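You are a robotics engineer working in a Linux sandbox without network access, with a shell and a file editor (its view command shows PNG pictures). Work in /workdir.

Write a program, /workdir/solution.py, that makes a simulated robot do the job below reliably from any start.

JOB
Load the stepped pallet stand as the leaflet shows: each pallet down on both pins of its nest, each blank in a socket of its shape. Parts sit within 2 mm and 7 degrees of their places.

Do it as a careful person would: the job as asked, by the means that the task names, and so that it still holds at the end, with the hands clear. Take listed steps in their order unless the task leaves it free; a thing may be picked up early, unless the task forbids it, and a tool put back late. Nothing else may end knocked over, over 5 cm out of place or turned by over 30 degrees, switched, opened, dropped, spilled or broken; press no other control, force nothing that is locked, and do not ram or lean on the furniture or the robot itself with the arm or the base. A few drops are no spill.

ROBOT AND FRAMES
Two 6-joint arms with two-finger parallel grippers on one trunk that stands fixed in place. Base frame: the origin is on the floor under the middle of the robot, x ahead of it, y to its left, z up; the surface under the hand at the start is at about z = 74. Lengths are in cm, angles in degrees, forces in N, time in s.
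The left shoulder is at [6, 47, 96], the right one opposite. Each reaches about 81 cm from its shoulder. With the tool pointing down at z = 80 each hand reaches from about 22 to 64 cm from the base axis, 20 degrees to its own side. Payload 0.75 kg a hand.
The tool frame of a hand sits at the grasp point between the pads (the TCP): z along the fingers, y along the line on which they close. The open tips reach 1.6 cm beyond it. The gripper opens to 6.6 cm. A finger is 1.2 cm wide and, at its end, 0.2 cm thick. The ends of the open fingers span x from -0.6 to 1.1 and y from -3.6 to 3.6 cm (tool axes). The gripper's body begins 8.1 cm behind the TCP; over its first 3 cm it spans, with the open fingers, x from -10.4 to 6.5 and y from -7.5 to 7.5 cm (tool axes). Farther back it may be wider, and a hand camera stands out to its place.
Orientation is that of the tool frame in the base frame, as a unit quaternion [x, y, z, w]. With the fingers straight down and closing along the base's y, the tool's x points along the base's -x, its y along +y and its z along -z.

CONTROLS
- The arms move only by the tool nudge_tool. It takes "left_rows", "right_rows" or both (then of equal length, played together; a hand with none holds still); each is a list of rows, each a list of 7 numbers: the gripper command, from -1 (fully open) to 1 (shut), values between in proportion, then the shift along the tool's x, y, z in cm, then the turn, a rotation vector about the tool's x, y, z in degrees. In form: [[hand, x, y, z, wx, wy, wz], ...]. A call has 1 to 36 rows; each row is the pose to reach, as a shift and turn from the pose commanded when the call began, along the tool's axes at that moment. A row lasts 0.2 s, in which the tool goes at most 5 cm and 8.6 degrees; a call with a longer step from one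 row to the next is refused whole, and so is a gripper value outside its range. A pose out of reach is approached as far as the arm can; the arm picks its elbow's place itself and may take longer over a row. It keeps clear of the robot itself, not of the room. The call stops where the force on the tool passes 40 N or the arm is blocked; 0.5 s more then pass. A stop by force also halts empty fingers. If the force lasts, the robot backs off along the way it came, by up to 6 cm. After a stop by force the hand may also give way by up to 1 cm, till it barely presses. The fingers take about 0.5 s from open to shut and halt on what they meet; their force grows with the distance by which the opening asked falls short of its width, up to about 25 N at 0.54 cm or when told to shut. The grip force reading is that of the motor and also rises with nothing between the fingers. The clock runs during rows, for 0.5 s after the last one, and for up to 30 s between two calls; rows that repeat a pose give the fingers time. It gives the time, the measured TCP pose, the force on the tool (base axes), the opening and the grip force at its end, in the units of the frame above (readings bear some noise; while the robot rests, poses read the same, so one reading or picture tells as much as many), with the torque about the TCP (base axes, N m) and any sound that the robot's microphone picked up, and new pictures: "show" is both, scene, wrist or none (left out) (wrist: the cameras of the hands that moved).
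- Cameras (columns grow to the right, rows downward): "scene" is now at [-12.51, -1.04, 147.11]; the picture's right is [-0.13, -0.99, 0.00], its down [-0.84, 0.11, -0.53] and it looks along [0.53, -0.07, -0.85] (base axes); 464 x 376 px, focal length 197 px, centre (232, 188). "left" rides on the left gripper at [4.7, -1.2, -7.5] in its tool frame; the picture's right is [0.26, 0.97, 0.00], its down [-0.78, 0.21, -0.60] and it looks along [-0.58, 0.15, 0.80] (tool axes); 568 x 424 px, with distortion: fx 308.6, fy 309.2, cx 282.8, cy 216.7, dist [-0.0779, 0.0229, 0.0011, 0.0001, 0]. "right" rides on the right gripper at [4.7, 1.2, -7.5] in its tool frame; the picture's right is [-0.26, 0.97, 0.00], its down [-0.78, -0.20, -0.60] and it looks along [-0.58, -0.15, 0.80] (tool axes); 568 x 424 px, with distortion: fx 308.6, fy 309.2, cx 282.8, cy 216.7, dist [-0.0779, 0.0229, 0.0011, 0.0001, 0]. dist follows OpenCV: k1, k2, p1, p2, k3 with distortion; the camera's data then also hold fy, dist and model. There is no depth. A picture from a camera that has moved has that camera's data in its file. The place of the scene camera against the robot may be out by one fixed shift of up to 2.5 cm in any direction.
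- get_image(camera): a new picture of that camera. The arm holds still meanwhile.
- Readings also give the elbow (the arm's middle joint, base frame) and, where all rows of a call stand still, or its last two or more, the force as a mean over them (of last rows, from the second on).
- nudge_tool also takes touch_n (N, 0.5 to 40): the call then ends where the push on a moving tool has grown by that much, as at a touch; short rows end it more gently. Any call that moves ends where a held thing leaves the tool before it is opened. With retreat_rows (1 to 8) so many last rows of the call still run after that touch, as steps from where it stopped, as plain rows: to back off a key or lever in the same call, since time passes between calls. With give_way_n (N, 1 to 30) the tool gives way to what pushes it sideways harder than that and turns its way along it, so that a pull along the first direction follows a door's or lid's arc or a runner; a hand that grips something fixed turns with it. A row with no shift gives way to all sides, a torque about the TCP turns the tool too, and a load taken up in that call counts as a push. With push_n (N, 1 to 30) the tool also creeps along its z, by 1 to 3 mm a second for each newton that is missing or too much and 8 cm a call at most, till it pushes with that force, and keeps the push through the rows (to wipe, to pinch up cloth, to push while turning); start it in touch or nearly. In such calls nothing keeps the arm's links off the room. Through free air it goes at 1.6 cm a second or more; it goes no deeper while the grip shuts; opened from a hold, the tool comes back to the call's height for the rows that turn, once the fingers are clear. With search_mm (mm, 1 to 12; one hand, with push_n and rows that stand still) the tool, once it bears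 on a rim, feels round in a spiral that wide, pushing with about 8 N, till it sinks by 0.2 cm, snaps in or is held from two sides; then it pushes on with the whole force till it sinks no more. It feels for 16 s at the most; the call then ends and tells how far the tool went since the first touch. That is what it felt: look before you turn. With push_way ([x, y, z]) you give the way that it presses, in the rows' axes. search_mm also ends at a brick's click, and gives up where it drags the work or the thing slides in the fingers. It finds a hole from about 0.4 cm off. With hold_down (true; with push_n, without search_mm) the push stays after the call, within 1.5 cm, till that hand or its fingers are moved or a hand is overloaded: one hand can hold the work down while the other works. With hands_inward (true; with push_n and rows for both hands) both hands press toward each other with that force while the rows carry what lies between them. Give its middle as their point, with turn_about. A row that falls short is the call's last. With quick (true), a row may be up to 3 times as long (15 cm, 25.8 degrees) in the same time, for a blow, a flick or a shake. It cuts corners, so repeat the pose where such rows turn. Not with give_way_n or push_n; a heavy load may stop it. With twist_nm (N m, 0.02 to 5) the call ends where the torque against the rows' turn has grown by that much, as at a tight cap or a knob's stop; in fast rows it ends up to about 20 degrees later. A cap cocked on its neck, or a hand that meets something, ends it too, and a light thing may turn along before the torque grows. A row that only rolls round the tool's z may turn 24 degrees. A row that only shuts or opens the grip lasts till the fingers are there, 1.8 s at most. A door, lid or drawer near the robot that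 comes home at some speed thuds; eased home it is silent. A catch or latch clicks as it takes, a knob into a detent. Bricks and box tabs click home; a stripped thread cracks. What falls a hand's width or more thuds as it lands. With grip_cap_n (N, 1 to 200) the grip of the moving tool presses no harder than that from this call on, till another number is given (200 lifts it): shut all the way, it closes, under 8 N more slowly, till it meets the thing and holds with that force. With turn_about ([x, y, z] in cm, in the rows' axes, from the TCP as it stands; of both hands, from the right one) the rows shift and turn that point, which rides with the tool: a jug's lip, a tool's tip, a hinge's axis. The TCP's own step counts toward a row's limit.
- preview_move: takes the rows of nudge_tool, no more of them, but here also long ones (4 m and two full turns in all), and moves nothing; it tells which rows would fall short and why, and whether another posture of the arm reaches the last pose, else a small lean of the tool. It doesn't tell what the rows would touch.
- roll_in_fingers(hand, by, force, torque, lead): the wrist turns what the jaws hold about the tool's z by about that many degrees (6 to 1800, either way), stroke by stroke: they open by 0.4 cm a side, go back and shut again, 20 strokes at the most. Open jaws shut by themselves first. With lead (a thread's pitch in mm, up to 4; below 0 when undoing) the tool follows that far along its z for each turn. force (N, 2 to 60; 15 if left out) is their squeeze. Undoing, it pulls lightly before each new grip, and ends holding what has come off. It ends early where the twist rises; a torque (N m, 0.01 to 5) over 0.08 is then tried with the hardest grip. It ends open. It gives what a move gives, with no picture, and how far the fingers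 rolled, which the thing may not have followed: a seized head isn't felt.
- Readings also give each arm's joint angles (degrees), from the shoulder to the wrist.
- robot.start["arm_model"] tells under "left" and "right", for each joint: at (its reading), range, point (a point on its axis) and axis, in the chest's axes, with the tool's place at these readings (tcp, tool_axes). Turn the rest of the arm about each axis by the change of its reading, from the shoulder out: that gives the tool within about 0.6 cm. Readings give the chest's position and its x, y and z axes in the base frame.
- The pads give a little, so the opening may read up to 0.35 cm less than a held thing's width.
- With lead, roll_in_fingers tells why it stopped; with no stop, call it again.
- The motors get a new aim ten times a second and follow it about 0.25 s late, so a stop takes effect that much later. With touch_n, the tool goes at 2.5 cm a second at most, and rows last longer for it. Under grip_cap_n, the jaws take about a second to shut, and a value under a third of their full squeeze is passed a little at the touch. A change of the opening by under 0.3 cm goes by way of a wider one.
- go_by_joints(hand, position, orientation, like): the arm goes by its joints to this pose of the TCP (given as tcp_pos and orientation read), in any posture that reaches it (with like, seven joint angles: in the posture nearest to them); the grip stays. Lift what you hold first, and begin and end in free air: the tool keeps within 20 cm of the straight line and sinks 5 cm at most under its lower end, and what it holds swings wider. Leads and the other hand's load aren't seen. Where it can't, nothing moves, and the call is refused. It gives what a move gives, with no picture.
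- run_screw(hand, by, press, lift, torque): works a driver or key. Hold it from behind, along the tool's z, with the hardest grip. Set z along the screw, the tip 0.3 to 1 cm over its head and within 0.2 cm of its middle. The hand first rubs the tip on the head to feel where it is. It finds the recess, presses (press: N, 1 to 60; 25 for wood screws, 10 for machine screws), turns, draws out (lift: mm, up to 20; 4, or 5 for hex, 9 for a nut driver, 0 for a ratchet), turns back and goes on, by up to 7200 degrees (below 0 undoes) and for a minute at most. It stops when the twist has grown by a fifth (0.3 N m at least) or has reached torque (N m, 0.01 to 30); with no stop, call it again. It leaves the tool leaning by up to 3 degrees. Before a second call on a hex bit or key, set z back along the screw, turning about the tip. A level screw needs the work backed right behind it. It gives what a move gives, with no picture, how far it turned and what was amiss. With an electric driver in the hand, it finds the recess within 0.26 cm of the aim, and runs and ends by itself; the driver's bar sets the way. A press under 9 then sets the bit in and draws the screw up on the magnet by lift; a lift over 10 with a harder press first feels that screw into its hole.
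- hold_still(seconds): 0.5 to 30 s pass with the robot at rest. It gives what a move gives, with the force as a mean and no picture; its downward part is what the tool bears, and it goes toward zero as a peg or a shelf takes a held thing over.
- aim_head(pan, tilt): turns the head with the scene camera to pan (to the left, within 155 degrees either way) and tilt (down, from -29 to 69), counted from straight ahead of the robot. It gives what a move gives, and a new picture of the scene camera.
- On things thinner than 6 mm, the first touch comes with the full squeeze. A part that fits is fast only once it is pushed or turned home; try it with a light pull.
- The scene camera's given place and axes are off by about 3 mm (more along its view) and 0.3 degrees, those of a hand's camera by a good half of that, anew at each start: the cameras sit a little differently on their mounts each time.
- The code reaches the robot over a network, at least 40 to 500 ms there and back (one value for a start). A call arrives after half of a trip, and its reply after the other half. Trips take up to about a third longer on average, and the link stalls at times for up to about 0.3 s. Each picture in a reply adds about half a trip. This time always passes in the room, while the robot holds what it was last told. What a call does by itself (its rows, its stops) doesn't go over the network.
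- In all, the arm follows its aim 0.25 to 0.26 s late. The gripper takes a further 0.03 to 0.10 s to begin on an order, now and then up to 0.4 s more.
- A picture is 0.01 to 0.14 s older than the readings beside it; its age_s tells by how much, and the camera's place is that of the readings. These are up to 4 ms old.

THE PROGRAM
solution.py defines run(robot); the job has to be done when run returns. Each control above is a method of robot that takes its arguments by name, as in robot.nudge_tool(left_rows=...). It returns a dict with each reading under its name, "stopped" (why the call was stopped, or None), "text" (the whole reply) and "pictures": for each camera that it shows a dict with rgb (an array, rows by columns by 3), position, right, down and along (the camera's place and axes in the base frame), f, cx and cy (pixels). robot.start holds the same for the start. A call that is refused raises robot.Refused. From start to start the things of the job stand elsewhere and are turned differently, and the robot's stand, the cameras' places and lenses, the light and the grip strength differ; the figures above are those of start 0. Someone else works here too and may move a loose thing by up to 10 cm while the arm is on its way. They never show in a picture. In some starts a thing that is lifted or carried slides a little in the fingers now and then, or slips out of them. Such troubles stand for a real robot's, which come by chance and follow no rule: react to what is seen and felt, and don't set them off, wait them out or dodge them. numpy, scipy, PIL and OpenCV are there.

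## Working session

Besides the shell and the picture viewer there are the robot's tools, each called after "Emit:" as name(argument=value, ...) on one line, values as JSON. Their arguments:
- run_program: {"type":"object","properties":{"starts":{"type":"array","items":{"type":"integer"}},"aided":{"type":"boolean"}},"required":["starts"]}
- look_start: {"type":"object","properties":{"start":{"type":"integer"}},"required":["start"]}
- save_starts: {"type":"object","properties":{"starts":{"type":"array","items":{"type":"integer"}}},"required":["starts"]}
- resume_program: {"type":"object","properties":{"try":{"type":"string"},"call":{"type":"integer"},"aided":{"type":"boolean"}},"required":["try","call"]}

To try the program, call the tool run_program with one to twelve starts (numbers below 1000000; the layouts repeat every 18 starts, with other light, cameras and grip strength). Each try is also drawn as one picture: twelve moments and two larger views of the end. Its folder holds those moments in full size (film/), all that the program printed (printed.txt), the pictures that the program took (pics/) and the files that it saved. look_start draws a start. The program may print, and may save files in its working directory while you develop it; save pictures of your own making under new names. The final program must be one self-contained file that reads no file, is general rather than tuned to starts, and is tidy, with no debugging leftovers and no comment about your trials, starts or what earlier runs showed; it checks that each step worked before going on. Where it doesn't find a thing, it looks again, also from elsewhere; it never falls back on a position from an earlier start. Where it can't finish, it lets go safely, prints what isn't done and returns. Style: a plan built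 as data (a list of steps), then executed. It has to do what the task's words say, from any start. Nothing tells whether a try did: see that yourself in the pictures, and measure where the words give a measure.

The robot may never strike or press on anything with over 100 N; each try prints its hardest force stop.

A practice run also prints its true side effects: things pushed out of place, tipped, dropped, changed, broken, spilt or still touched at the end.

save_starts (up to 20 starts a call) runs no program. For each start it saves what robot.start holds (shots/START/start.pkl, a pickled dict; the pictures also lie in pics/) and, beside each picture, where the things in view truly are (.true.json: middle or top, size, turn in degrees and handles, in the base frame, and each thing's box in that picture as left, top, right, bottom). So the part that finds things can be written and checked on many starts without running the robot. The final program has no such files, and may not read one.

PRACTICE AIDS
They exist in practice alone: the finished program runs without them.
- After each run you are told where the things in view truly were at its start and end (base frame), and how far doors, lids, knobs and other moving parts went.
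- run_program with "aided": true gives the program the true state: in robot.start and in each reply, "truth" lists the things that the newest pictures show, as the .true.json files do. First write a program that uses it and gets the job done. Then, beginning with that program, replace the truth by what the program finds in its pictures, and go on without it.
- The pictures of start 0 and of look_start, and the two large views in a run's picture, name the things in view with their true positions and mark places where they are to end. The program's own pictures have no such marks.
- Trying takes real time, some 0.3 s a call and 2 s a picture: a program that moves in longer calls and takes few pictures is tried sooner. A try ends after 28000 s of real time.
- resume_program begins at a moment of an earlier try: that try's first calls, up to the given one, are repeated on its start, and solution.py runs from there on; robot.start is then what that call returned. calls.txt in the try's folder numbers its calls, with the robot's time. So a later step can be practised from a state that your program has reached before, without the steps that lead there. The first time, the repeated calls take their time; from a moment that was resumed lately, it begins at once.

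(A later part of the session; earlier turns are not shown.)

```bash
cd /workdir; cat src/55_world.py src/80_loader.py src/90_run.py
```

```text
# ------------------------------------------------------------------ what is where

class Part:
    """A pallet or a blank.  nest is set once it is seated; proof grows with each good sight of it."""

    def __init__(self, name, place):
        self.name, self.kind, self.pose = name, KINDS[name], place
        self.nest, self.proof, self.clarity = None, 0.0, 0.0

    @property
    def middle(self):
        return carry(self.pose, self.kind.middle)


class World:
    """All that the pictures have shown of the bench."""

    CREDIBLE, SURE = 0.95, 0.3

    def __init__(self, calibration):
        self.calibration = calibration
        self.parts, self.board, self.tray = [], None, None
        self.grain = np.zeros(CHART.shape[:2], complex)
        self.looks = np.zeros(CHART.shape[:2])
        self.bare = np.zeros(CHART.shape[:2], bool)
        self.trodden = np.zeros(CHART.shape[:2], bool)  # where parts have stood
        self.mishaps = []  # poses of a hand at which something went wrong
        self.strayed = set()  # the kinds of which a part has got lost

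    @property
    def stand(self):
        return self.calibration.stand

    @property
    def bench(self):
        return self.stand[2, 3]

    def loose(self, name=None):
        return [part for part in self.parts if part.nest is None and name in (None, part.name)]

    def sure(self, name=None):
        return [part for part in self.loose(name) if part.proof >= self.SURE]

    def in_nests(self, blanks):
        return [part for part in self.parts if part.nest and part.kind.is_blank == blanks]

    def missing(self):
        """The kinds of which not all parts are known for sure."""
        return {name for name in KINDS
                if sum(part.name == name and part.proof >= self.SURE for part in self.parts) < len(NESTS) // 3}

    def seat(self, kind, nest):
        """Where a part belongs, in the stand's frame."""
        return nest_pose(*nest) @ pose((PLATE + BLANK_HEIGHT / 2) * kind.is_blank * Z)

    def place_of(self, part):
        return part.pose if part.nest is None else self.stand @ self.seat(part.kind, part.nest)

    def on_stand(self, part):
        return STAND.distance(carry(inverse(self.stand), [part.middle]) * (1, 1, 0) + Z)[0] < 0

    def failures(self, point):
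        return sum(norm(mishap[:3, 3] - point) < 3 for mishap in self.mishaps)

    def seated(self, name, nest):
        return next((part for part in self.parts if (part.name, part.nest) == (name, nest)), None)

    def loaded_stand(self, without=None):
        """The shape of the stand with all that is seated on it."""
        shape = Shape().join(STAND, np.zeros(3))
        for part in self.parts:
            if part.nest and part is not without:
                shape.join(part.kind.shape, self.seat(part.kind, part.nest)[:3, 3])
        return shape

    def floors(self):
        solids = [carry(self.stand, corners) for corners in STAND.corners if np.ptp(corners[:, 0]) > 1]
        solids += [carry(self.place_of(part), corners) for part in self.in_nests(blanks=False)
                   for corners in (part.kind.shape.corners[0], np.vstack(part.kind.shape.corners[1:]))]
        if self.tray is not None:
            solids.append(carry(self.tray, at_height(oblong(*TRAY_HALF), TRAY_FLOOR)))
        return solids

    def relief(self, without=(), layers=0):
        """The heights of things; with layers, as if every nest held a pallet (1) and a blank as well (2)."""
        if not any(self.calibration.sights.values()):
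            return Relief(self.bench + 16, [])
        things = [(STAND, self.stand), (TRAY, self.tray)]
        things += [(part.kind.shape, self.place_of(part)) for part in self.parts
                   if part not in without and part.proof > 0.15]
        solids = [carry(place, corners) for shape, place in things if place is not None for corners in shape.corners]
        loads = (at_height(oblong(4.3, 3), PALLET_HEIGHT + 0.6), at_height(oblong(2, 2.2), PLATE + BLANK_HEIGHT + 0.6))
        solids += [carry(self.stand @ nest_pose(*nest), load) for nest in NESTS for load in loads[:layers]]
        if self.board is None:
            solids += [carry(self.stand, box((19 + z / 2, 55), (-35, 35), (z,))) for z in range(2, 30, 2)]
        else:
            solids += [carry(self.board @ BOARD_FACE, box((0, BOARD_WIDTH), (y, y + 1), (0,))) for y in range(31)]
        return Relief(self.bench, [PLATFORM] + self.floors() + solids)

    def glance(self, view, camera):
        hidden = [PLATFORM] + ([] if self.board is None else [carry(self.board, BOARD.corners[0])])
        view.free = view.free & ~widened(view.covered(carry(inverse(camera), corners) for corners in hidden), 3)
        glance = Glance(view, camera, (self.loaded_stand(), self.stand), Relief(self.bench, self.floors()))
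        for part in self.in_nests(blanks=False):
            glance.discount(part.name, self.place_of(part))
        return glance

    def update(self, glance):
        """Checks the known parts against a picture and adds those that are new."""
        taken = np.zeros(glance.open.shape, bool)
        for part in self.in_nests(blanks=True):
            taken |= glance.patch(part.name, self.place_of(part))
        missed = []
        for part in sorted(self.loose(), key=lambda part: -part.proof):
            seen = glance.in_view(part.name, part.pose)
            if seen < 0.3 or glance.clarity(part.middle) < 0.7:
                continue
            find = glance.follow(part.name, part.pose)
            patch = glance.patch(part.name, find.pose)
            if find.merit > (1.45 if seen > 0.8 else 0.9) and taken[patch].sum() < 0.5 * patch.sum():
                self.confirm(part, find, glance)
                taken |= patch
            elif seen > 0.8:
                missed.append((part, find))
        seeds = [(part.name, glance.view.pixels(carry(glance.back, part.middle)), find) for part, find in missed]
        seeds += [(name, pixel, Find(None, 0.0, 0.0)) for name, pixel in glance.seeds(self.strayed)]
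        near, finds = widened(taken, 5), []
        for name, pixel, find in seeds:
            if not near[glance.view.index(pixel)]:
                finds.append((name, max(find, glance.identify(name, pixel), key=merit_of)))
        for pallet in self.in_nests(blanks=False):
            name = BLANK_FOR[pallet.name]
            if not self.seated(name, pallet.nest):
                finds.append((name, glance.in_socket(name, self.stand @ self.seat(KINDS[name], pallet.nest))))
        missed = [part for part, _ in missed]
        for name, find in sorted(finds, key=lambda entry: -entry[1].merit):
            if find.merit < self.CREDIBLE or find.seen < 0.7:
                continue
            patch = glance.patch(name, find.pose)
            if taken[patch].sum() < 0.3 * patch.sum():
                taken |= patch
                part = self.adopt(name, find.pose)
                self.confirm(part, find, glance)
                missed = [other for other in missed if other is not part]
        for part in missed:
            if not taken[glance.patch(part.name, part.pose)].any():
                part.proof, part.clarity = min(part.proof, 0.5) - 0.2, 0.0
        for one, rival in itertools.combinations(self.loose(), 2):
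            if norm(one.middle - rival.middle) < 1.6 and min(one.proof, rival.proof) > 0:
                one.proof, rival.proof = one.proof - rival.proof, rival.proof - one.proof
        self.parts = [part for part in self.parts if part.proof > 0]
        self.strayed &= self.missing()
        self.chart(glance)

    def adopt(self, name, place):
        """The known part that lies about there, or else a new one."""
        new = Part(name, place)
        for part in self.loose(name):
            if norm(part.middle - new.middle) < part.kind.radius:
                return part
        self.parts.append(new)
        return new

    def confirm(self, part, find, glance):
        clarity = glance.clarity(part.middle) * find.seen ** 2 * (find.merit - 0.8)
        if clarity > 0.8 * part.clarity:
            part.pose, part.clarity = part.kind.nearest_twin(find.pose, part.pose), clarity
        part.proof += max(find.merit - 1.15, 0.02 * find.merit) * (find.seen / max(self.failures(part.middle), 1)) ** 2
        if part.proof > self.SURE:
            self.trodden |= norm(CHART - part.middle[:2]) < part.kind.radius + 1.5

    def chart(self, glance):
        """Notes where the bench shows edges at the height of the tray's rim, and where it is bare."""
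        pixels, seen = glance.from_above(TRAY_RIM)
        seen &= cv2.remap(glance.open.astype(np.uint8), pixels, None, cv2.INTER_NEAREST) > 0
        seen = ~widened(~seen, 1)
        grain = grain_of(cv2.remap(blurred(glance.view.tone, 1.2), pixels, None, cv2.INTER_LINEAR), 9)
        self.grain += seen * grain
        self.looks += seen
        shade = cv2.remap(glance.shade.astype(np.float32), pixels, None, cv2.INTER_LINEAR)
        self.bare |= seen & (abs(grain) < 0.3) & (abs(shade) < 0.2)

    def find_tray(self):
        grain = (self.grain / np.maximum(self.looks, 1)).astype(np.complex64)
        blanks = np.median([part.middle[:2] for part in self.parts if part.kind.is_blank] + [self.stand[:2, 3]], axis=0)
        half, matches = int(norm(TRAY_HALF) / CHART_CELL) + 2, []
        for yaw in np.arange(-90, 90, 1.5):
            turned = pose(turn=yaw * Z)
            cells = np.rint(carry(turned, TRAY.points)[:, :2] / CHART_CELL).astype(int) + half
            ways = carry(turned, TRAY.ways)
            rim = np.zeros((2 * half + 1,) * 2, np.complex64)
            rim[tuple(cells.T)] = np.square(ways[:, 0] - 1j * ways[:, 1]) / len(cells)
            score = sum(cv2.filter2D(np.ascontiguousarray(half_of(grain)), -1, np.ascontiguousarray(half_of(rim)),
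                                     borderType=cv2.BORDER_CONSTANT) for half_of in (np.real, np.imag))
            score = blurred(score, 1) * (norm(CHART - blanks) < 30)
            cell = np.unravel_index(score.argmax(), score.shape)
            matches.append((score[cell], pose((*CHART[cell], self.bench)) @ turned))
        score, tray = max(matches, key=lambda match: match[0])
        self.tray_score = score  # DEV
        self.tray = tray if score > 0.3 else None

    def spots(self, part, shoulders, count=8):
        """Free places for a part, among the other parts and within easy reach from some shoulders."""
        free = np.zeros(self.bare.shape, np.uint8)
        cv2.fillConvexPoly(free, cv2.convexHull(np.argwhere(self.trodden)[:, ::-1].astype(np.int32)), 1)
        relief = self.relief(without=[part])
        heights = relief.under(CHART)
        free &= (self.bare | self.trodden) & (heights < self.bench + TRAY_FLOOR + 0.05)
        elbow_room, head_room = (cv2.distanceTransform(mask.astype(np.uint8), cv2.DIST_L2, 5) * CHART_CELL
                                 for mask in (free, heights < self.bench + 4))
        cost = sum(np.maximum(abs(norm(CHART - shoulder[:2]) - 46), 7) for shoulder in shoulders)
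        cost += 0.1 * norm(CHART - part.middle[:2]) - 2 * np.minimum(elbow_room, 8) - np.minimum(head_room, 11)
        cost[elbow_room < part.kind.radius + 0.8] = np.inf
        spots = []
        while len(spots) < count and cost.min() < np.inf:
            cell = np.unravel_index(cost.argmin(), cost.shape)
            spots.append(np.r_[CHART[cell], heights[cell]])
            cost[norm(CHART - CHART[cell]) < 5] = np.inf
        return spots
# ------------------------------------------------------------------ handling the parts

Aim = namedtuple("Aim", "foot shift turn")  # the middle of a held part's underside, and its way to its seat


class Impasse(Trouble):
    """No way to go on has been found, even after a search."""


def descent(shift):
    """Rows that make the sideways part of a shift at once, and go down slowly."""
    count = 3 + int(abs(shift[2]) / 0.25)
    return np.linspace(shift * (1, 1, 1 / count), shift, count)


def lead_in(move, tool, corners):
    """The pose, just clear of a part's corners, from which the open fingers go straight to their grasp."""
    slant, corners = abs(tool[2, 1]), corners - carry(tool, TIP)
    if slant > SLANT:
        return moved(tool, way_out(tool) * ((corners @ way_out(tool)).max() + 0.7))
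    return raised(move.arm, tool, corners[:, 2].max() + 0.7 + slant * move.opening / 2)


class Loader:
    """Picks the parts up and seats them."""

    def __init__(self, scout):
        self.scout, self.world = scout, scout.world
        self.faults = (Trouble, scout.robot.Refused, ValueError, RuntimeError, cv2.error)
        self.begun = None  # the part in work and the move that takes it

    def wanted(self, nest, is_blank):
        colour = self.scout.colours[nest]
        return BLANK_FOR[colour] if is_blank else colour

    def persist(self, stage):
        """Repeats a stage, and makes good what goes wrong in it, until it tells that all is done."""
        trouble, patience = Trouble("the work makes no headway"), 18
        while patience > 0:
            patience -= 1
            try:
                self.recover()
                if stage():
                    return
            except self.faults as fault:
                trouble, patience = fault, patience - 4 * isinstance(fault, Impasse)
                log("TROUBLE", fault, "" if isinstance(fault, Trouble) else __import__("traceback").format_exc())  # DEV
        raise trouble

    def make_room(self):
        """Fetches out the parts that could not be reached past the loaded stand."""
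        self.persist(lambda: not self.transfer([part for part in self.world.sure() if self.hemmed_in(part)]))

    def hemmed_in(self, part):
        relief = self.world.relief(self.world.loose(), 1 + part.kind.is_blank)
        return Planner(self.world, self.scout.arms, part, relief).table(part.pose[None]).min() == np.inf

    def load(self, nest, is_blank):
        name = self.wanted(nest, is_blank)
        self.persist(lambda: self.world.seated(name, nest) or self.advance(name, nest))

    def advance(self, name, nest):
        """Takes a part of some kind one stage toward a nest, or else takes away what hinders that."""
        if not self.world.sure(name):
            self.scout.search([name])
        parts = self.world.sure(name) or sorted(self.world.loose(name), key=lambda part: part.proof)[-1:]
        urgent = [part for part in parts if self.world.on_stand(part) or self.hemmed_in(part)]
        others = [other for other in self.world.sure() if other.name != name]
        strays = [other for other in others if self.world.on_stand(other)]
        neighbours = [other for other in others if any(norm(other.middle - part.middle) < 10 for part in parts)]
        errands = (urgent, nest), (strays, None), (parts, nest), (neighbours, None)
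        if not any(self.transfer(*errand) for errand in errands):
            for part in parts:
                self.lose(part)
            raise Impasse(f"no {KINDS[name].name} can be taken")

    def choose(self, parts, nest):
        """The first move for the one of some parts that is best taken, and its planner."""
        planners = [Planner(self.world, self.scout.arms, part, self.world.relief([part])) for part in parts]
        for planner in planners if nest else ():
            planner.aim_at(nest)
        if all(planner.first_move().cost > 17 for planner in planners):
            for planner in planners:
                planner.allow_stops()
        for slop in (0, 8, 16, 24) if planners else ():
            move, planner = min(((planner.first_move(slop), planner) for planner in planners),
                                key=lambda pair: pair[0].cost)
            if move.cost < np.inf:
                log("PICK", planner.part.name, nest, move.arm.side, planner.part.middle, "cost", move.cost, "slop", slop, "width", move.grasp.width, "opening", move.opening, "lean", 180 - tilt_of(move.goal @ move.grasp.tool))  # DEV
                return move, planner
        return None, None

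    def transfer(self, parts, nest=None):
        """Takes one of some parts toward a nest, or to a free place; tells whether it saw a way to."""
        move, planner = self.choose(parts, nest)
        if move:
            self.begun = planner.part, move
            if self.pick(planner.part, move):
                self.put(planner, move, nest)
            self.begun = None
        return bool(move)

    def recover(self):
        """After a trouble, gets the working hand clear and empty, and looks for the part anew."""
        if not self.begun:
            return
        part, move = self.begun
        arm = move.arm
        if arm.load:
            arm.jaws(0)
        elif arm.opening > 0.3:
            arm.jaws(max(arm.opening + 0.5 * (arm.grip > 0.9), move.opening))
        arm.slide(raised(arm, arm.tool, 4), 0.25)
        if arm.load:
            self.put(Planner(self.world, self.scout.arms, part, self.world.relief()), move, None)
        else:
            self.lose(part)
        self.begun = None

    def lose(self, part):
        log("LOST", part.name, part.middle)  # DEV
        if part in self.world.parts:
            self.world.parts.remove(part)
        self.world.strayed.add(part.name)
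        self.scout.search([part.name], part.middle)

    def mishap(self, move, what):
        self.world.mishaps.append(move.goal @ move.grasp.tool)
        return Trouble(what)

    def pick(self, part, move):
        """Takes a part up, unless a closer look shows that the move has to be planned anew."""
        arm, grasp, planned = move.arm, move.grasp, part.pose
        askew = inverse(planned) @ move.goal
        self.scout.travel(arm, raised(arm, move.goal @ grasp.tool, 6))
        arm.jaws(max(arm.opening, move.opening))
        glance, part.clarity = self.scout.glance(arm), 0.0
        self.world.update(glance)
        shift, turn = gap(planned, part.pose)
        log("  hover", np.r_[shift, turn], part.clarity, glance.in_view(part.name, planned))  # DEV
        missed = not part.clarity and glance.in_view(part.name, planned) > 0.6
        if missed and glance.pinpoint(part.name, planned).share < 0.6:
            raise self.mishap(move, "the part is not where it was")
        if norm(shift) > 1.2 or norm(turn) > 12:
            return False
        arm.set_opening(move.opening)
        arm.slide(lead_in(move, part.pose @ askew @ grasp.tool, carry(part.pose, part.kind.corners)), 0.25)
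        glance = self.scout.glance(arm)
        if any(self.sits(part, nest, glance) for nest in NESTS if self.wanted(nest, part.kind.is_blank) == part.name):
            return False
        guesses = part.pose, glance.follow(part.name, part.pose).pose
        fit = max((glance.pinpoint(part.name, guess) for guess in guesses), key=lambda fit: fit.share)
        log("  close", np.r_[gap(part.pose, fit.pose)], fit.share, fit.count)  # DEV
        if fit.share < 0.45:
            raise self.mishap(move, "the part is not under the hand")
        part.pose = levelled(part.kind, fit.pose) if is_flat(part.kind, fit.pose) else fit.pose
        if arm.lower(part.pose @ askew @ grasp.tool, 0.2) > 0.5:
            raise self.mishap(move, "the fingers met something")
        arm.jaws(0)
        log("  shut", arm.opening, np.r_[gap(arm.tool, part.pose @ askew @ grasp.tool)])  # DEV
        if abs(arm.opening + 0.1 - grasp.width) > 0.3:
            raise self.mishap(move, "the fingers did not close on the part")
        self.world.parts = [other for other in self.world.parts if other is not part]
        shift, turn = gap(inverse(grasp.tool), inverse(arm.tool) @ part.pose @ askew)
        arm.load, arm.hold = part, moved(inverse(grasp.tool), shift * (1, 0, 1), turn * Y)
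        arm.holds = [arm.hold]
        arm.slide(raised(arm, arm.tool, 2.5), 0.3)
        return True

    def put(self, planner, taking, nest):
        """Seats the held part or sets it down; where it was, if there is no better place."""
        self.scout.look(taking.arm)
        move, is_seat = planner.next_move(taking.arm, taking.grasp)
        move = move or taking
        log("PUT", is_seat, move.goal[:3, 3], "cost", move.cost, "opening", move.opening, "lean", 180 - tilt_of(move.goal @ move.grasp.tool))  # DEV
        if is_seat:
            self.insert(move, nest)
        else:
            self.set_down(move)

    def sight(self, arm, nest):
        """Looks at the held part and at its seat."""
        hold = arm.hold
        _, camera = self.scout.look(arm)
        slide, swing = gap(hold, arm.hold)
        if arm.hold_share < 0.42 or (arm.load.kind.is_blank and (norm(swing) > 8 or slide[2] < -0.4)):
            raise Trouble("it is not clear how the part lies in the fingers")
        kind, place = arm.load.kind, camera @ inverse(arm.mount) @ arm.hold
        seat = kind.nearest_twin(self.world.stand @ self.world.seat(kind, nest), place)
        foot = -kind.depth(seat) * seat[2, :3]
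        aim = Aim(carry(place, foot), carry(seat, foot) - carry(place, foot), gap(place, seat)[1])
        log("  sight", aim.shift, aim.turn, arm.reply[arm.side + "_wrist_force"])  # DEV
        return aim

    def line_up(self, arm, nest, depth):
        """Brings the held part to just over the mouth of its seat."""
        aim = self.sight(arm, nest)
        for clearance in (0.9, 0.5, 0.35, 0.28, 0.22, 0.2):
            shift = aim.shift + (depth + clearance) * Z
            if norm(aim.turn) > 2 or norm(shift[:2]) > 0.4:
                arm.slide(pose(aim.foot + shift, aim.turn) @ pose(-aim.foot) @ arm.tool, 0.2)
            else:
                arm.creep(aim.foot, descent(np.minimum(shift, (9, 9, 0))), aim.turn)
            aim = self.sight(arm, nest)
            if norm(aim.shift[:2]) < 0.065 and norm(aim.turn) < 2 and clearance < 0.6:
                break
        if norm(aim.shift[:2]) > 0.4 or norm(aim.turn) > 4:
            raise Trouble("the part cannot be lined up with its seat")
        return aim

    def insert(self, move, nest):
        arm, part = move.arm, move.arm.load
        depth = SOCKET_DEPTH if part.kind.is_blank else PIN_HEIGHT
        self.scout.travel(arm, raised(arm, move.goal @ move.grasp.tool, depth + 2))
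        for attempt in range(3):
            aim = self.line_up(arm, nest, depth)
            floor = arm.tool[2, 3] + aim.shift[2]
            arm.creep(aim.foot, descent(aim.shift + (depth - 0.7) * Z), aim.turn)
            log("  entered", depth - (arm.tool[2, 3] - floor))  # DEV
            for radius in (0.12, 0.22, 0.32)[:2 + attempt]:
                if arm.tool[2, 3] - floor > depth - 0.35:
                    arm.creep(aim.foot, np.vstack([at_height(polygon(radius, 12), -0.1), -0.1 * Z]))
                    log("  WIGGLED", depth - (arm.tool[2, 3] - floor))  # DEV
            if arm.tool[2, 3] - floor < depth - 0.25:
                arm.creep(aim.foot, descent((floor - arm.tool[2, 3] - 0.25) * Z))
                log("  down", arm.tool[2, 3] - floor)  # DEV
                if self.sight(arm, nest).shift[2] > -0.35:
                    break
            arm.slide(moved(arm.tool, (floor + depth + 1.5 - arm.tool[2, 3]) * Z), 0.15)
        else:
            raise self.mishap(move, "the part does not go down into its seat")
        self.release(move)
        if not self.sits(part, nest, self.scout.glance(arm)):
            raise self.mishap(move, "the part does not sit right")

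    def sits(self, part, nest, glance):
        """Whether a picture shows a part down in a nest; if so, it counts as seated there."""
        seat = self.world.stand @ self.world.seat(part.kind, nest)
        if norm(gap(seat, part.pose)[0]) > 2.5 or self.world.seated(part.name, nest) not in (None, part):
            return False
        others = [(self.world.loaded_stand(part), glance.back @ self.world.stand)]
        snug = glance.view.match(part.kind, glance.back @ seat, (0.03, 0.03, 0.01, 0.2, 0.2, 1.5), others)
        shift, turn = gap(seat, part.kind.nearest_twin(glance.pinpoint(part.name, seat, others).pose, seat))
        across = norm(np.cross(shift, unit(gap(glance.camera, seat)[0])))  # a picture tells little about distance
        painted = glance.painted[glance.patch(part.name, seat) & glance.view.free]
        enough = (0.66 if part.kind.is_blank else 0.54) - 0.02 * min(self.world.failures(seat[:3, 3]), 5)
        log("  seated", part.name, nest, np.r_[shift, turn], across, snug.share, snug.count, painted.sum() / (len(painted) + 1))  # DEV
        if snug.count < 40 or snug.share < enough or (painted.mean() > 0.5) == part.kind.is_blank:
            return False
        if across > 0.15 or norm(shift) > 0.35 or norm(turn) > 6:
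            return False
        if part.kind.is_blank and glance.lodged(part.kind, seat, others).share > snug.share - 0.02:
            return False
        part.pose, part.nest, part.proof = seat, nest, 1.0
        self.world.parts += [part] * (part not in self.world.parts)
        return True

    def release(self, move):
        arm, part = move.arm, move.arm.load
        part.pose, part.clarity, part.proof, arm.load = arm.tool @ arm.hold, 0.0, 1.0, None
        self.world.parts.append(part)
        arm.jaws(move.opening)
        clear = moved(arm.tool, 2.2 * Z)
        way = np.vstack([straight(arm.tool, clear), straight(clear, raised(arm, clear, 1.5))])
        arm.follow(arm.linkage.angles(way), 0.25, 1)

    def set_down(self, move):
        arm, part = move.arm, move.arm.load
        self.scout.travel(arm, raised(arm, move.goal @ move.grasp.tool, 4))
        self.world.update(self.scout.glance(arm))
        spot = carry(move.goal, part.kind.middle)
        if any(norm(other.middle - spot) < part.kind.radius + 1 for other in self.world.sure()):
            raise Trouble("the place is not free any more")
        short = arm.lower(moved(move.goal @ inverse(arm.hold), -0.3 * Z), 0.15)
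        log("  lowered", short)  # DEV
        if short > 2.5:
            raise self.mishap(move, "the part does not come down on the bench")
        self.release(move)
        self.world.update(self.scout.glance(arm))

    def inspect(self):
        """Looks the whole stand over, and loads anew what is not seen to sit right."""
        doubted = [part for part in self.world.parts if part.nest]

        def study(glance):
            doubted[:] = [part for part in doubted if not self.sits(part, part.nest, glance)]

        for detail, side in ((9, -X), (9, Y), (9, -Y), (14, Z)):
            if doubted:
                points, facing = np.array([part.middle + 3.5 * Z for part in doubted]), unit(side + 0.2 * Z)
                self.scout.scan(points, np.ones(len(points)), detail, 1, lambda: not doubted, study, facing)
        log("DOUBTED", [(part.name, part.nest) for part in doubted])  # DEV
        for part in sorted(doubted, key=lambda part: part.kind.is_blank):
            nest, part.nest = part.nest, None
            self.load(nest, part.kind.is_blank)
# ------------------------------------------------------------------ the plan

Step = namedtuple("Step", "what action arguments", defaults=[()])


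def plan(scout, loader):
    """The steps of the job: all pallets, then all blanks, each from the top step down."""
    steps = [Step("find the stand", scout.find_stand),
             Step("calibrate the arms", scout.calibrate),
             Step("read the leaflet", scout.read_leaflet),
             Step("find the parts", scout.take_stock)]
    for sort in ("pallet", "blank"):
        steps.append(Step("fetch out hemmed-in parts", loader.make_room))
        for row, column in NESTS[::-1]:
            steps.append(Step(f"seat the {sort} of nest {'ABC'[row]}-{column + 1}",
                              loader.load, ((row, column), sort == "blank")))
    steps.append(Step("inspect the stand", loader.inspect))
    return steps + [Step(f"withdraw the {arm.side} hand", scout.park, (arm,)) for arm in scout.arms]


def give_up(scout, loader):
    """Sets down what is held and takes the hands away, as far as that can be done."""
    for step in [Step("let go", loader.recover)] * 3 + [Step("withdraw", scout.park, (arm,)) for arm in scout.arms]:
        with contextlib.suppress(*loader.faults):
            step.action(*step.arguments)


def run(robot):
    cv2.setNumThreads(1)
    robot = _Rec(robot)  # DEV
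    scout = Scout(robot)
    loader = Loader(scout)
    steps = plan(scout, loader)
    for done, step in enumerate(steps):
        log("STEP", step.what)  # DEV
        try:
            step.action(*step.arguments)
        except loader.faults as fault:
            log("FAILED", __import__("traceback").format_exc())  # DEV
            give_up(scout, loader)
            print(f"Stopped: {fault}. Not done: " + "; ".join(left.what for left in steps[done:]))
            return
    print("The stand is loaded.")
```

```bash
cd /workdir; cp -r src /tmp/src025pre; cat dev/odd1.py dev/odd5.py dev/odd3.py dev/odd4.py; cat dev/exp13.py; grep -n "PALLET_HEIGHT\|PLATE\|PIN_HEIGHT" src/20_models.py | head
```

```text
from show import *
import time
# usage: odd1.py part tag ; runs the detector on the collected odd cases
D=pickle.load(open(os.environ.get('ODD','dev/odd.pkl'),'rb'));part=int(sys.argv[1]);R=[]
def cases():
    for i,(d,e,g) in enumerate(D):
        if i%2==part:
            W,a,v=restore(d,e);yield f"{d[5:8]}.{d[14:]}:{e['n']}",W,v,e['camera'],g
    O,vals,parts=pickle.load(open('dev/lean.pkl','rb'))
    cal=Calibration(74);cal.values=vals;W=World(cal)
    for c,nest in parts:
        p=Part(c,W.stand@W.seat(KINDS[c],nest));p.nest=nest;p.proof=1;W.parts.append(p)
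    for n,vd,cam in O[:-1][part::2]*('ODD' not in os.environ):
        v=View.__new__(View);v.__dict__=vd;yield f'lean:{n}',W,v,cam,('green',carry(inverse(W.stand),np.array([36.4,-25.9,84.2])),15)
for tag,W,v,cam,(n,m,tilt) in cases():
    g=W.glance(v,cam);c=carry(W.stand,m);kind=KINDS[n]
    vis=g.in_view(n,pose(c-kind.middle))
    if vis<.7: continue
    t0=time.process_time();px=v.pixels(carry(g.back,c));z=carry(g.back,c)[2]
    F=[g.identify(n,p) for nm,p in g.seeds({n}) if nm==n and norm(p-px)<(kind.radius+1)*309/z]
    f=max(F,key=lambda f:f.merit*(f.seen>=.7),default=Find(None,0,0));t=time.process_time()-t0
    err=norm(carry(f.pose,kind.middle)-c) if f.pose is not None else 9
    rr=6*309/z;im=cv2.warpAffine(overlay(v,[] if f.pose is None else [(kind.shape,g.back@f.pose)],2),np.c_[np.eye(2)*37/rr,75-px*74/rr],(150,150))
    R.append(dict(m=m,tag=tag,name=n,merit=f.merit,seen=f.seen,err=err,tilt=tilt,ftilt=-1 if f.pose is None else tilt_of(f.pose),t=t,im=im,ns=len(F),mid=None if f.pose is None else carry(f.pose,kind.middle)))
pickle.dump(R,open(f'/tmp/o{sys.argv[2]}{part}.pkl','wb'))
from lib import *
for tag in sys.argv[1].split(','):
    R=sum((pickle.load(open(f'/tmp/o{tag}{k}.pkl','rb')) for k in(0,1)),[]);G={}
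    for r in R: G.setdefault((r['tag'].split(':')[0],r['name'],*np.round(r['m']).astype(int).tolist(),r['tilt']),[]).append(r)
    for k,Q in sorted(G.items()): print(tag,*k,' '.join(('-' if not r['ns'] else '%.2f'%r['merit']+('!' if r['err']>.7 else '')+('h' if r['seen']<.7 else '')) for r in Q))
from show import *
import time
# ordinary looks: how often perched() is called, and what it changes
_p=Glance.perched;LOG=[]
def P2(s,name,px,rival):
    t=time.process_time();f=_p(s,name,px,rival);LOG.append((name,rival,f,time.process_time()-t));return f
Glance.perched=P2
R=[];nl=ns=0
for d in (sorted(glob.glob('runs/021_start*'))+sorted(glob.glob('runs/019_start*')))[int(sys.argv[1])::2]:
    L=looks(d)
    for n,e in L.items():
        if e['load'] or e['board'] is None or n>75 or e['opening']<6: continue
        W,a,v=restore(d,e);g=W.glance(v,e['camera']);nl+=1
        known=[q for q in L[max(m for m in L if m<=80)]['parts']+e['parts'] if q[3]>.5]
        for nm,px in g.seeds(()):
            if nm not in BLANK_FOR: continue
            LOG.clear();f=g.identify(nm,px);ns+=1
            if LOG:
                _,r,p,t=LOG[0];err=lambda f:9 if f.pose is None else min([norm(f.pose[:3,3]-q[1][:3,3]) for q in known if q[0]==nm]+[9])
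                im=cv2.warpAffine(overlay(v,[] if f.pose is None else [(KINDS[nm].shape,g.back@f.pose)],2),np.c_[np.eye(2)*.6,75-px*1.2],(150,150))
                R.append((d[5:],n,nm,r.merit,r.seen,err(r),p.merit,p.seen,err(p),-1 if p.pose is None else tilt_of(p.pose),t,im))
pickle.dump((R,nl,ns),open(f'/tmp/n{sys.argv[1]}.pkl','wb'))
from lib import *
A=[pickle.load(open(f'/tmp/n{k}.pkl','rb')) for k in(0,1)];R=A[0][0]+A[1][0]
print('looks',A[0][1]+A[1][1],'seeds',A[0][2]+A[1][2],'perched calls',len(R),'time',sum(r[10] for r in R))
Q=[r for r in R if r[6]>r[3] and (r[6]>=.95 and r[7]>=.7 or r[3]>=.95 and r[4]>=.7)]
for k,r in enumerate(Q): print(k,*r[:3],np.array(r[3:10]))
if Q: mont([r[-1] for r in Q[:40]],'/tmp/m.png',10,1,range(40))
# practice only: lets some pallets go a little over the loaded part of the stand; pallets only
_insert,_plan,_D=Loader.insert,plan,{'rng':None}
def _dinsert(s,move,nest):
    if _D['rng'] is None: _D['rng']=np.random.default_rng(int(s.scout.robot.start['pictures']['scene']['rgb'].sum()))
    rng=_D['rng'];arm,part=move.arm,move.arm.load;done=s.world.in_nests(False)
    if (part.name,nest) in _D or len(done)<3 or rng.random()>.6: _D[part.name,nest]=1;return _insert(s,move,nest)
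    _D[part.name,nest]=1;tool=move.goal@move.grasp.tool;R=s.world.relief();load=carry(arm.hold,part.kind.shape.points[::8])
    for _ in range(30):
        spot=s.world.place_of(done[rng.integers(len(done))])[:3,3]+np.r_[rng.uniform(-5,2),rng.uniform(-5,5),0]
        goal=moved(tool,spot-move.goal[:3,3]+rng.uniform(4,6)*Z,rng.uniform(-70,70)*Z)
        if abs(carry(inverse(s.world.stand),spot)[1])<12 and arm.leeway(goal)>5 and R.lack(arm,goal[None],load)[0]<=0: break
    else: return _insert(s,move,nest)
    s.scout.travel(arm,goal);log('INJECTED',part.name,nest,spot)
    arm.load=None;arm.jaws(6.6);arm.slide(raised(arm,arm.tool,3));arm.load=part;arm.jaws(0);raise Trouble('injected, still held')
Loader.insert=_dinsert
def plan(scout,loader):
    def soft(st):
        def f(*a):
            try: st.action(*a)
            except loader.faults as e: log('FAILED',st.what,e)
        return st._replace(action=f)
    return [soft(st) if st.what.startswith('seat') else st for st in _plan(scout,loader) if 'blank' not in st.what]
4:NEST_HEIGHT, PIN_OFFSET, PIN_HEIGHT = 1.8, 2.7, 1.4
5:PLATE, PALLET_HEIGHT, BLANK_HEIGHT = 1.2, 2.4, 3.4
6:SOCKET_DEPTH = PALLET_HEIGHT - PLATE
45:            shape.circle((*pin, top + PIN_HEIGHT), 0.23, 8)
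52:    plate, top = PLATE - 0.04, PALLET_HEIGHT - 0.05
116:BY_PLATE = (90, 4.6, 0, PLATE, 0)
117:ON_BOSS, OVER_SOCKET = (PLATE, PALLET_HEIGHT, 3), (-0.2, BLANK_HEIGHT / 2)
120:                [BY_PLATE] + [(bearing, 3.66, *ON_BOSS) for bearing in range(0, 180, 30)], TOPPLED),
122:                  [BY_PLATE] + [(bearing, 3.36, *ON_BOSS) for bearing in (30, 90, 150)], TOPPLED),
124:                 [BY_PLATE, (0, 3.58, *ON_BOSS), (90, 4.14, *ON_BOSS)], TOPPLED),
```

```bash
cd /workdir; cat src/60_grasp.py src/70_scout.py
```

```text
# ------------------------------------------------------------------ choosing grasps

Grasp = namedtuple("Grasp", "tool width cost")  # tool is the tool's pose in the part's frame
Move = namedtuple("Move", "cost arm grasp opening goal")  # goal is the part's pose while it is held there
PAD = TIP - 0.3 * Z
PITCHES = (0, 10, 20, 30, 37.5, 45, 52.5, 60, 75, 90, 127.5, 135, 142.5, 160, 180)
ASKEW = unit(np.array([way for way in itertools.product((-1, 0, 1), repeat=3) if any(way)]))
TRANSFER = 10.0  # the cost of taking a part up and putting it down once
SLANT = 0.4  # the sine of the closing line's slope up to which the fingers can come straight down


def grasps_of(kind):
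    """The ways to hold a part, short of those that its symmetry adds."""
    grasps, pinch = [], FINGERS_DOWN @ pose(-PAD)
    for bearing, width, low, high, cost in kind.holds:
        by_plate = width == BY_PLATE[1]
        for pitch in {wrap(sign * pitch) for pitch in PITCHES for sign in (-1, 1)}:
            if abs(pitch) > (180 if by_plate else 90 if kind.is_blank else 53):
                continue
            sine, cosine = np.sin(np.radians(pitch)), np.cos(np.radians(pitch))
            inset = 0.3 + 0.5 * abs(sine * cosine) + 0.3 * abs(cosine)
            level = low + inset if cosine > 0.4 else (low + high) / 2
            contacts = [(-0.35 * sine ** 3 * kind.is_blank, level, 0)]
            if by_plate and 25 < abs(pitch) < 100:
                contacts.append((1.8 * np.sign(pitch), level, 3.6))
            if kind.is_blank and cosine > 0.4:
                contacts.append((contacts[0][0], 1.2, 3.6))
            grasps += [Grasp(pose(turn=(bearing - 90) * Z) @ pose((x, 0, z), pitch * Y) @ pinch, width, cost + extra)
                       for x, z, extra in contacts]
    if kind.is_blank:
        grasps += [Grasp(pose(turn=bearing * Z) @ pose(-back * Y, 90 * X) @ pinch, BLANK_HEIGHT, 1 + 5 * back)
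                   for bearing in range(0, 720 // len(kind.twins), 10) for back in (0, 0.6)]
    else:
        grasps += [Grasp(pose((PIN_OFFSET, side, PLATE / 2), bearing * Z) @ pose(turn=90 * X) @ pinch, PLATE, 3)
                   for side, bearings in ((-1.2, range(15, 76, 15)), (1.2, range(90, 166, 15))) for bearing in bearings]
    return grasps


GRASPS = {name: grasps_of(kind) for name, kind in KINDS.items()}


def strain(arm, tools, steepest):
    """How awkward each pose is for the arm by itself; infinite where it is out of the question."""
    lean, slant = np.degrees(np.arccos(np.clip(-tools[..., 2, 2], -1, 1))), abs(tools[..., 2, 1])
    leeway = arm.leeway(tools)
    cost = (lean / 32) ** 2 + 12 * slant + 3 * np.maximum(1 - leeway / 16, 0) ** 2
    return np.where((leeway > 2) & (lean < 63) & (slant < steepest), cost, np.inf)


def way_out(tools):
    """The steepest way up that is square to the line on which the fingers close."""
    return unit(Z - tools[..., 2:3, 1] * tools[..., :3, 1])


def crowding(arm, tools, width, relief):
    """The cost of the lack of room at each pose, and the opening with which the fingers best go there."""
    cost, opening = np.full(len(tools), np.inf), np.full(len(tools), width + 0.8)
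    lead_ins = tools.copy()
    lead_ins[:, :3, 3] += 2 * way_out(tools)
    for play, costs in ((1.8, (np.inf, 3.5, 0.3, 0)), (0.8, (np.inf, 6, 2.5, 2.5))):
        left = np.flatnonzero(cost > 3)
        room, steep = relief.room(arm, tools[left], width + play), abs(tools[left, 2, 1]) > SLANT
        room[steep] = np.minimum(room[steep], relief.room(arm, lead_ins[left[steep]], width + play))
        new = np.array(costs)[room]
        opening[left[new < cost[left]]] = width + play
        cost[left] = np.minimum(cost[left], new)
    return cost, opening


class Planner:
    """Finds the cheapest chain of grasps, with stops on the bench, that takes a part to its seat."""

    def __init__(self, world, arms, part, relief):
        self.world, self.arms, self.part, self.relief = world, arms, part, relief
        self.ways = list(itertools.product(arms, GRASPS[part.name]))
        self.places, self.to_go, self.costs = np.zeros((0, 4, 4)), np.zeros(0), np.zeros((len(self.ways), 0))
        self.has_seat = self.has_stops = False

    def options(self, arm, grasp, places, tries=24, slop=0):
        """For each place: the cost of holding the part there, the symmetry used, and the fingers' opening."""
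        twins = self.part.kind.twins
        tools = places[:, None] @ (twins @ grasp.tool)
        cost, opening = strain(arm, tools, SLANT + 0.015 * slop), np.zeros(tools.shape[:2])
        for mishap in self.world.mishaps:
            alike = np.einsum("...ij,ij", tools[..., :3, :3], mishap[:3, :3]) > 2.9
            cost += (norm(tools[..., :3, 3] - mishap[:3, 3]) < 3) * (1 + 4 * alike)
        cost[cost.argsort(axis=1).argsort(axis=1) >= tries] = np.inf
        able = np.isfinite(cost)
        if able.any():
            extra, opening[able] = crowding(arm, tools[able], grasp.width + 0.03 * slop, self.relief)
            cost[able] += extra
        best = cost.argmin(axis=1)
        return cost.min(axis=1), twins[best], opening[np.arange(len(places)), best]

    def table(self, places, tries=24, slop=0):
        return np.array([self.options(arm, grasp, places, tries, slop)[0] for arm, grasp in self.ways])

    def aim_at(self, nest):
        self.places, self.to_go = self.world.stand @ [self.world.seat(self.part.kind, nest)], np.zeros(1)
        self.costs = self.table(self.places) + [[2 * grasp.cost] for _, grasp in self.ways]
        self.has_seat = True

    def allow_stops(self):
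        """Adds places on the bench: as stops on the way to the seat, or as ends if there is none."""
        kind, end = self.part.kind, self.places[0] if self.has_seat else self.world.stand
        both = np.array([arm.linkage.shoulder for arm in self.arms])
        shoulders = [both[norm(both - place[:3, 3]).argmin()] for place in (self.part.pose, end)]
        upright = tilt_of(kind.nearest_twin(self.part.pose, np.eye(4))) < 20
        frames = attitudes(kind, kind.rests[:1 if upright else None], 22.5)
        stops = np.array([moved(frame, spot + kind.depth(frame) * Z) for spot in self.world.spots(self.part, shoulders)
                          for frame in frames])
        if self.has_stops or not len(stops):
            return
        self.has_stops = True
        self.places = np.concatenate([self.places, stops])
        self.costs = np.hstack([self.costs, self.table(stops, 3)])
        self.to_go = np.r_[self.to_go, 5 * (abs(stops[:, 2, 2]) < 0.9) + (np.inf if self.has_seat else 0)]
        for _ in range(3):
            self.to_go = np.minimum(self.to_go, (self.costs + self.onward()[:, None]).min(axis=0))

    def onward(self):
        """For each way to hold the part, the cost of getting it from the hand to its end."""
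        return (self.costs + self.to_go).min(axis=1, initial=np.inf) + [TRANSFER + grasp.cost for _, grasp in self.ways]

    def first_move(self, slop=0):
        """The best way to take the part; with slop, one in which the closing fingers turn it by so many degrees."""
        middle, tipping = self.part.middle, 0.7 if self.part.kind.is_blank else 0.35
        turns = np.unique(slop * ASKEW * (tipping, tipping, 1), axis=0)
        places = np.array([pose(middle, turn) @ pose(-middle) @ self.part.pose for turn in turns])
        totals = self.table(places, slop=slop) + self.onward()[:, None]
        way, place = np.unravel_index(totals.argmin(), totals.shape)
        arm, grasp = self.ways[way]
        _, twins, openings = self.options(arm, grasp, places[[place]], slop=slop)
        return Move(totals.min(), arm, grasp._replace(tool=twins[0] @ grasp.tool), openings[0], places[place])

    def next_move(self, arm, grasp):
        """Where best to put the part as it is held now, and whether that is its seat."""
        shift, turn = gap(inverse(grasp.tool), arm.hold)
        slid = norm(shift) > 0.45 or norm(turn) > 4
        grasp = grasp._replace(tool=inverse(arm.hold)) if slid else grasp
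        while True:
            costs, twins, openings = self.options(arm, grasp, pose(0.3 * slid * Z) @ self.places)
            costs[:int(self.has_seat)] += 2 * grasp.cost
            costs += self.to_go
            if costs.min(initial=np.inf) < np.inf:
                best = costs.argmin()
                move = Move(costs[best], arm, grasp, openings[best], self.places[best] @ twins[best])
                return move, best < self.has_seat
            count = len(self.places)
            self.allow_stops()
            if len(self.places) == count:
                return None, False
# ------------------------------------------------------------------ looking around

BENCH_HEIGHT = 74.0
SWINGS = (0, -6, 6, -12, 12, -20, 20, -28, 28, -36, 36)


class Scout:
    """Takes the hands from place to place and keeps the world up to date with what they see."""

    def __init__(self, robot):
        self.robot = robot
        self.calibration = Calibration(BENCH_HEIGHT)
        self.world = World(self.calibration)
        self.arms = [Arm(robot, side, self.calibration) for side in ("right", "left")]
        self.lookouts = {arm: lookouts(arm, BENCH_HEIGHT) for arm in self.arms}
        self.parked, self.colours = set(), {}

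    def go(self, arm, goal):
        load = carry(arm.hold, arm.load.kind.shape.points[::8]) if arm.load else np.zeros((0, 3))
        arm.follow(route(arm, goal, self.world.relief(layers=0 if arm.load else 2), load), 0.7 if arm.load else 1, 2)

    def park(self, arm):
        if arm not in self.parked:
            self.go(arm, pose(arm.linkage.shoulder * (1, 1.15, 1) + (24, 0, 4)) @ FINGERS_DOWN)
            self.parked.add(arm)

    def travel(self, arm, goal):
        """Brings one hand to a pose, with the other out of its way."""
        for other in self.arms:
            if other is not arm:
                self.park(other)
        self.parked.discard(arm)
        self.go(arm, goal)

    def look(self, arm, picture=None):
        """Takes a picture; gives it, less what the hand holds, and the pose of the camera."""
        view = arm.view(picture)
        if arm.load:
            self.check_hold(arm, view)
            frame = inverse(arm.mount) @ arm.hold
            held = view.covered(carry(frame, corners) for corners in arm.load.kind.shape.corners)
            view.free = view.free & ~widened(held, 4)
        fit = self.sight_stand(arm, view)
        camera = arm.camera if fit is None else self.world.stand @ inverse(fit.pose)
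        trace("look", n=self.robot.n, side=arm.side, joints=arm.joints, camera=camera, believed=arm.camera, fit=fit and tuple(fit), mount=arm.mount, opening=arm.opening, load=arm.load and arm.load.name, hold=arm.hold, stand=self.world.stand, values=self.calibration.values, parts=[(p.name, p.pose, p.nest, p.proof) for p in self.world.parts], board=self.world.board, tray=self.world.tray)  # DEV
        log("  look", arm.side, *((fit.share, fit.count, np.r_[gap(arm.tool, camera @ inverse(arm.mount))]) if fit else ()))  # DEV
        return view, camera

    def sight_stand(self, arm, view):
        """Fits the stand to a picture; a good sight of it also improves the calibration."""
        if len(self.calibration.sights[arm.side]) < 3:
            fit = find_stand(view, arm.camera, self.world.bench)
        else:
            back, shape = inverse(arm.camera), self.world.loaded_stand()
            loose = [(part.kind.shape, back @ part.pose) for part in self.world.sure() if self.world.on_stand(part)]
            fit = view.fit(shape, back @ self.world.stand, [0.3] * 3 + [0.5] * 3, (7, 4, 2), loose)
            if fit.share < 0.55 or fit.count < 150:
                return None
        if fit and fit.count > 900 and not arm.touching and not arm.load:
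            self.calibration.add(arm, fit)
        return fit

    def check_hold(self, arm, view):
        """Finds how the part lies in the fingers; the farther it would have slid, the more proof that needs."""
        kind, back, axes = arm.load.kind, inverse(arm.mount), arm.hold[:3, :3]
        others = [(self.world.loaded_stand(), inverse(arm.camera) @ self.world.stand)]

        def settle(guess, anchor=None):
            return view.match(kind, guess, (0.12, 0.05, 0.12, 0.5, 0.5, 0.5), others, anchor=anchor, axes=axes)

        def worth(fit):
            slide = norm(carry(arm.mount @ fit.pose @ inverse(arm.holds[0]), PAD) - PAD)
            area, usual = (view.covered([carry(frame, kind.corners)]).sum()
                           for frame in (fit.pose, back @ arm.holds[0]))
            return 0.3 + (fit.share - 0.3) * min(1.15 * area / (usual + 1), 1) - 0.15 * slide

        fit = kept = settle(back @ arm.hold, back @ arm.holds[-1])
        log("  hold", fit.share, fit.count, np.r_[gap(arm.holds[0], arm.mount @ fit.pose)], arm.opening)  # DEV
        has_slid = len(arm.holds) > 1
        if has_slid or worth(kept) < (0.75 if kind.is_blank else 0.57):
            starts = [back @ arm.hold]
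            for drop in (0, 0.9):
                guesses = [back @ pose(PAD + drop * Z, swing * Y) @ pose(-PAD) @ arm.holds[0] for swing in SWINGS]
                starts += view.search(kind.shape, guesses, 1.0, others)[:3]
            slid = max((settle(view.fit(kind.shape, start, (0.5, 0.06, 0.5, 0.7, 8, 0.7), (10, 5, 3), others,
                                        back @ arm.holds[0], axes).pose) for start in starts), key=worth)
            log("  SLID" if worth(slid) > worth(kept) + (0.02 if has_slid else 0.08) else "  slid?", fit.share, slid.share, fit.count, slid.count, np.r_[gap(arm.holds[0], arm.mount @ slid.pose)])  # DEV
            if worth(slid) > worth(kept) + (0.02 if has_slid else 0.08):
                fit = slid
                arm.holds.append(arm.mount @ slid.pose)
        arm.hold, arm.hold_share = arm.mount @ fit.pose, fit.share

    def glance(self, arm):
        return self.world.glance(*self.look(arm))

    def clear_lookouts(self, arm):
        return self.lookouts[arm][self.world.relief(layers=2).room(arm, self.lookouts[arm], arm.WIDEST) == 3]

    def find_stand(self):
        for arm in self.arms:
            self.look(arm, self.robot.start["pictures"][arm.side])
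        for x, arm, out in itertools.product((32, 44), self.arms, (25, 5, 45)):
            if any(self.calibration.sights.values()):
                return
            self.travel(arm, pose((x, out * np.sign(arm.linkage.shoulder[1]), BENCH_HEIGHT + 31)) @ FINGERS_DOWN)
            self.look(arm)
        raise Trouble("the stand is nowhere to be seen")

    def calibrate(self):
        """Looks at the stand with each hand from a few unlike postures."""
        self.arms.sort(key=lambda arm: norm(arm.linkage.shoulder - self.world.stand[:3, 3]))
        for arm in self.arms[::-1]:
            relief, sights, tried = self.world.relief(), self.calibration.sights[arm.side], [arm.joints]
            tools = self.clear_lookouts(arm)
            merit = np.sqrt(sharpness(arm, tools, carry(self.world.stand, SCREWS + 0.1 * Z), relief)).mean(axis=1)
            while len(sights) < 3:
                if len(tried) > 9:
                    raise Trouble(f"the {arm.side} hand does not see the stand well")
                novelty = norm((arm.linkage.angles(tools)[:, None] - tried) * (1, 1, 1, 1, 1, 0.4)).min(axis=1)
                score = 10 * merit / merit.max() + np.minimum(novelty, 50) / 15 - 0.7 * effort(arm, tools)
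                self.travel(arm, tools[score.argmax()])
                self.look(arm)
                tried.append(arm.joints)

    def read_leaflet(self):
        world, arm = self.world, self.arms[0]
        points = carry(world.stand, [(29 + 0.55 * z, y, z) for z in (2, 7) for y in range(-24, -5, 3)])
        tools = self.clear_lookouts(arm)
        facing = world.stand[:3, :3] @ unit(0.55 * Z - X)
        sharp = np.minimum(sharpness(arm, tools, points, Relief(world.bench, world.floors()), facing), 9)
        weights = np.ones(len(points))
        for _ in range(8):
            best = (sharp @ weights / weights.sum() - 0.3 * effort(arm, tools)).argmax()
            self.travel(arm, tools[best])
            reading = read_leaflet(*self.look(arm), world.bench)
            if reading:
                world.board, self.colours = reading
                return
            weights *= np.where(sharp[best] > 0, 0.3, 1)
            sharp[best] = 0
        raise Trouble("the leaflet cannot be read")

    def scan(self, points, weights, detail, least, finished=lambda: False, study=None, facing=Z):
        """Looks at weighted points, with detail pixels to the cm, while a picture brings the least weight."""
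        relief, outlooks = self.world.relief(), []
        for arm in self.arms:
            tools = self.clear_lookouts(arm)
            outlooks.append((arm, tools, sharpness(arm, tools, points, relief, facing) > detail))
        while not finished():
            choices = []
            for arm, tools, seen in outlooks:
                gains = seen @ weights
                worth = np.where(gains >= least, gains, 0) / (4 + effort(arm, tools) + 3 * (arm in self.parked))
                choices.append((worth.max(), arm, tools[worth.argmax()], seen[worth.argmax()]))
            worth, arm, tool, seen = max(choices, key=lambda choice: choice[0])
            if not worth:
                return
            self.travel(arm, tool)
            if arm.opening < arm.WIDEST - 0.3:
                arm.jaws(arm.WIDEST)
            (study or self.world.update)(self.glance(arm))
            weights = weights * ~seen

    def ground(self):
        """Points just over the bench within the arms' reach, and how near each is to the stand."""
        cells = CHART[::6, ::6].reshape(-1, 2)
        reach = np.min([norm(cells - arm.linkage.shoulder[:2]) for arm in self.arms], axis=0)
        cells = cells[(reach < 78) & (cells[:, 0] > PLATFORM[:, 0].max())]
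        points = np.c_[cells, Relief(self.world.bench, self.world.floors()).under(cells) + 1.5]
        ahead, aside, _ = carry(inverse(self.world.stand), points).T
        return points, np.exp(-(ahead / 28) ** 4 - (aside / 58) ** 6)

    def take_stock(self):
        points, nearness = self.ground()
        self.scan(points, nearness * (points[:, 2] < self.world.bench + 2), 6, 8)
        self.world.find_tray()
        self.search(KINDS)
        log("stock", [p.name[:2] + " %.1f" % p.proof for p in self.world.parts], self.world.tray_score)  # DEV

    def search(self, names, around=None):
        """Looks for missing parts: where one was last seen, at doubtful finds, then everywhere."""
        def found():
            return self.world.missing().isdisjoint(names)

        points, nearness = self.ground()
        for detail in (8, 11):
            if around is not None and not found():
                self.scan(points, np.exp(-0.5 * (norm((points - around)[:, :2]) / detail) ** 2), detail, 2, found)
            doubtful = [part.middle + Z for part in self.world.loose()
                        if part.name in self.world.missing() and part.proof < World.SURE]
            if doubtful and not found():
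                self.scan(np.array(doubtful), np.ones(len(doubtful)), detail + 3, 1, found)
            if not found():
                self.scan(points, nearness + 0.1, detail, 60 / detail, found)
```

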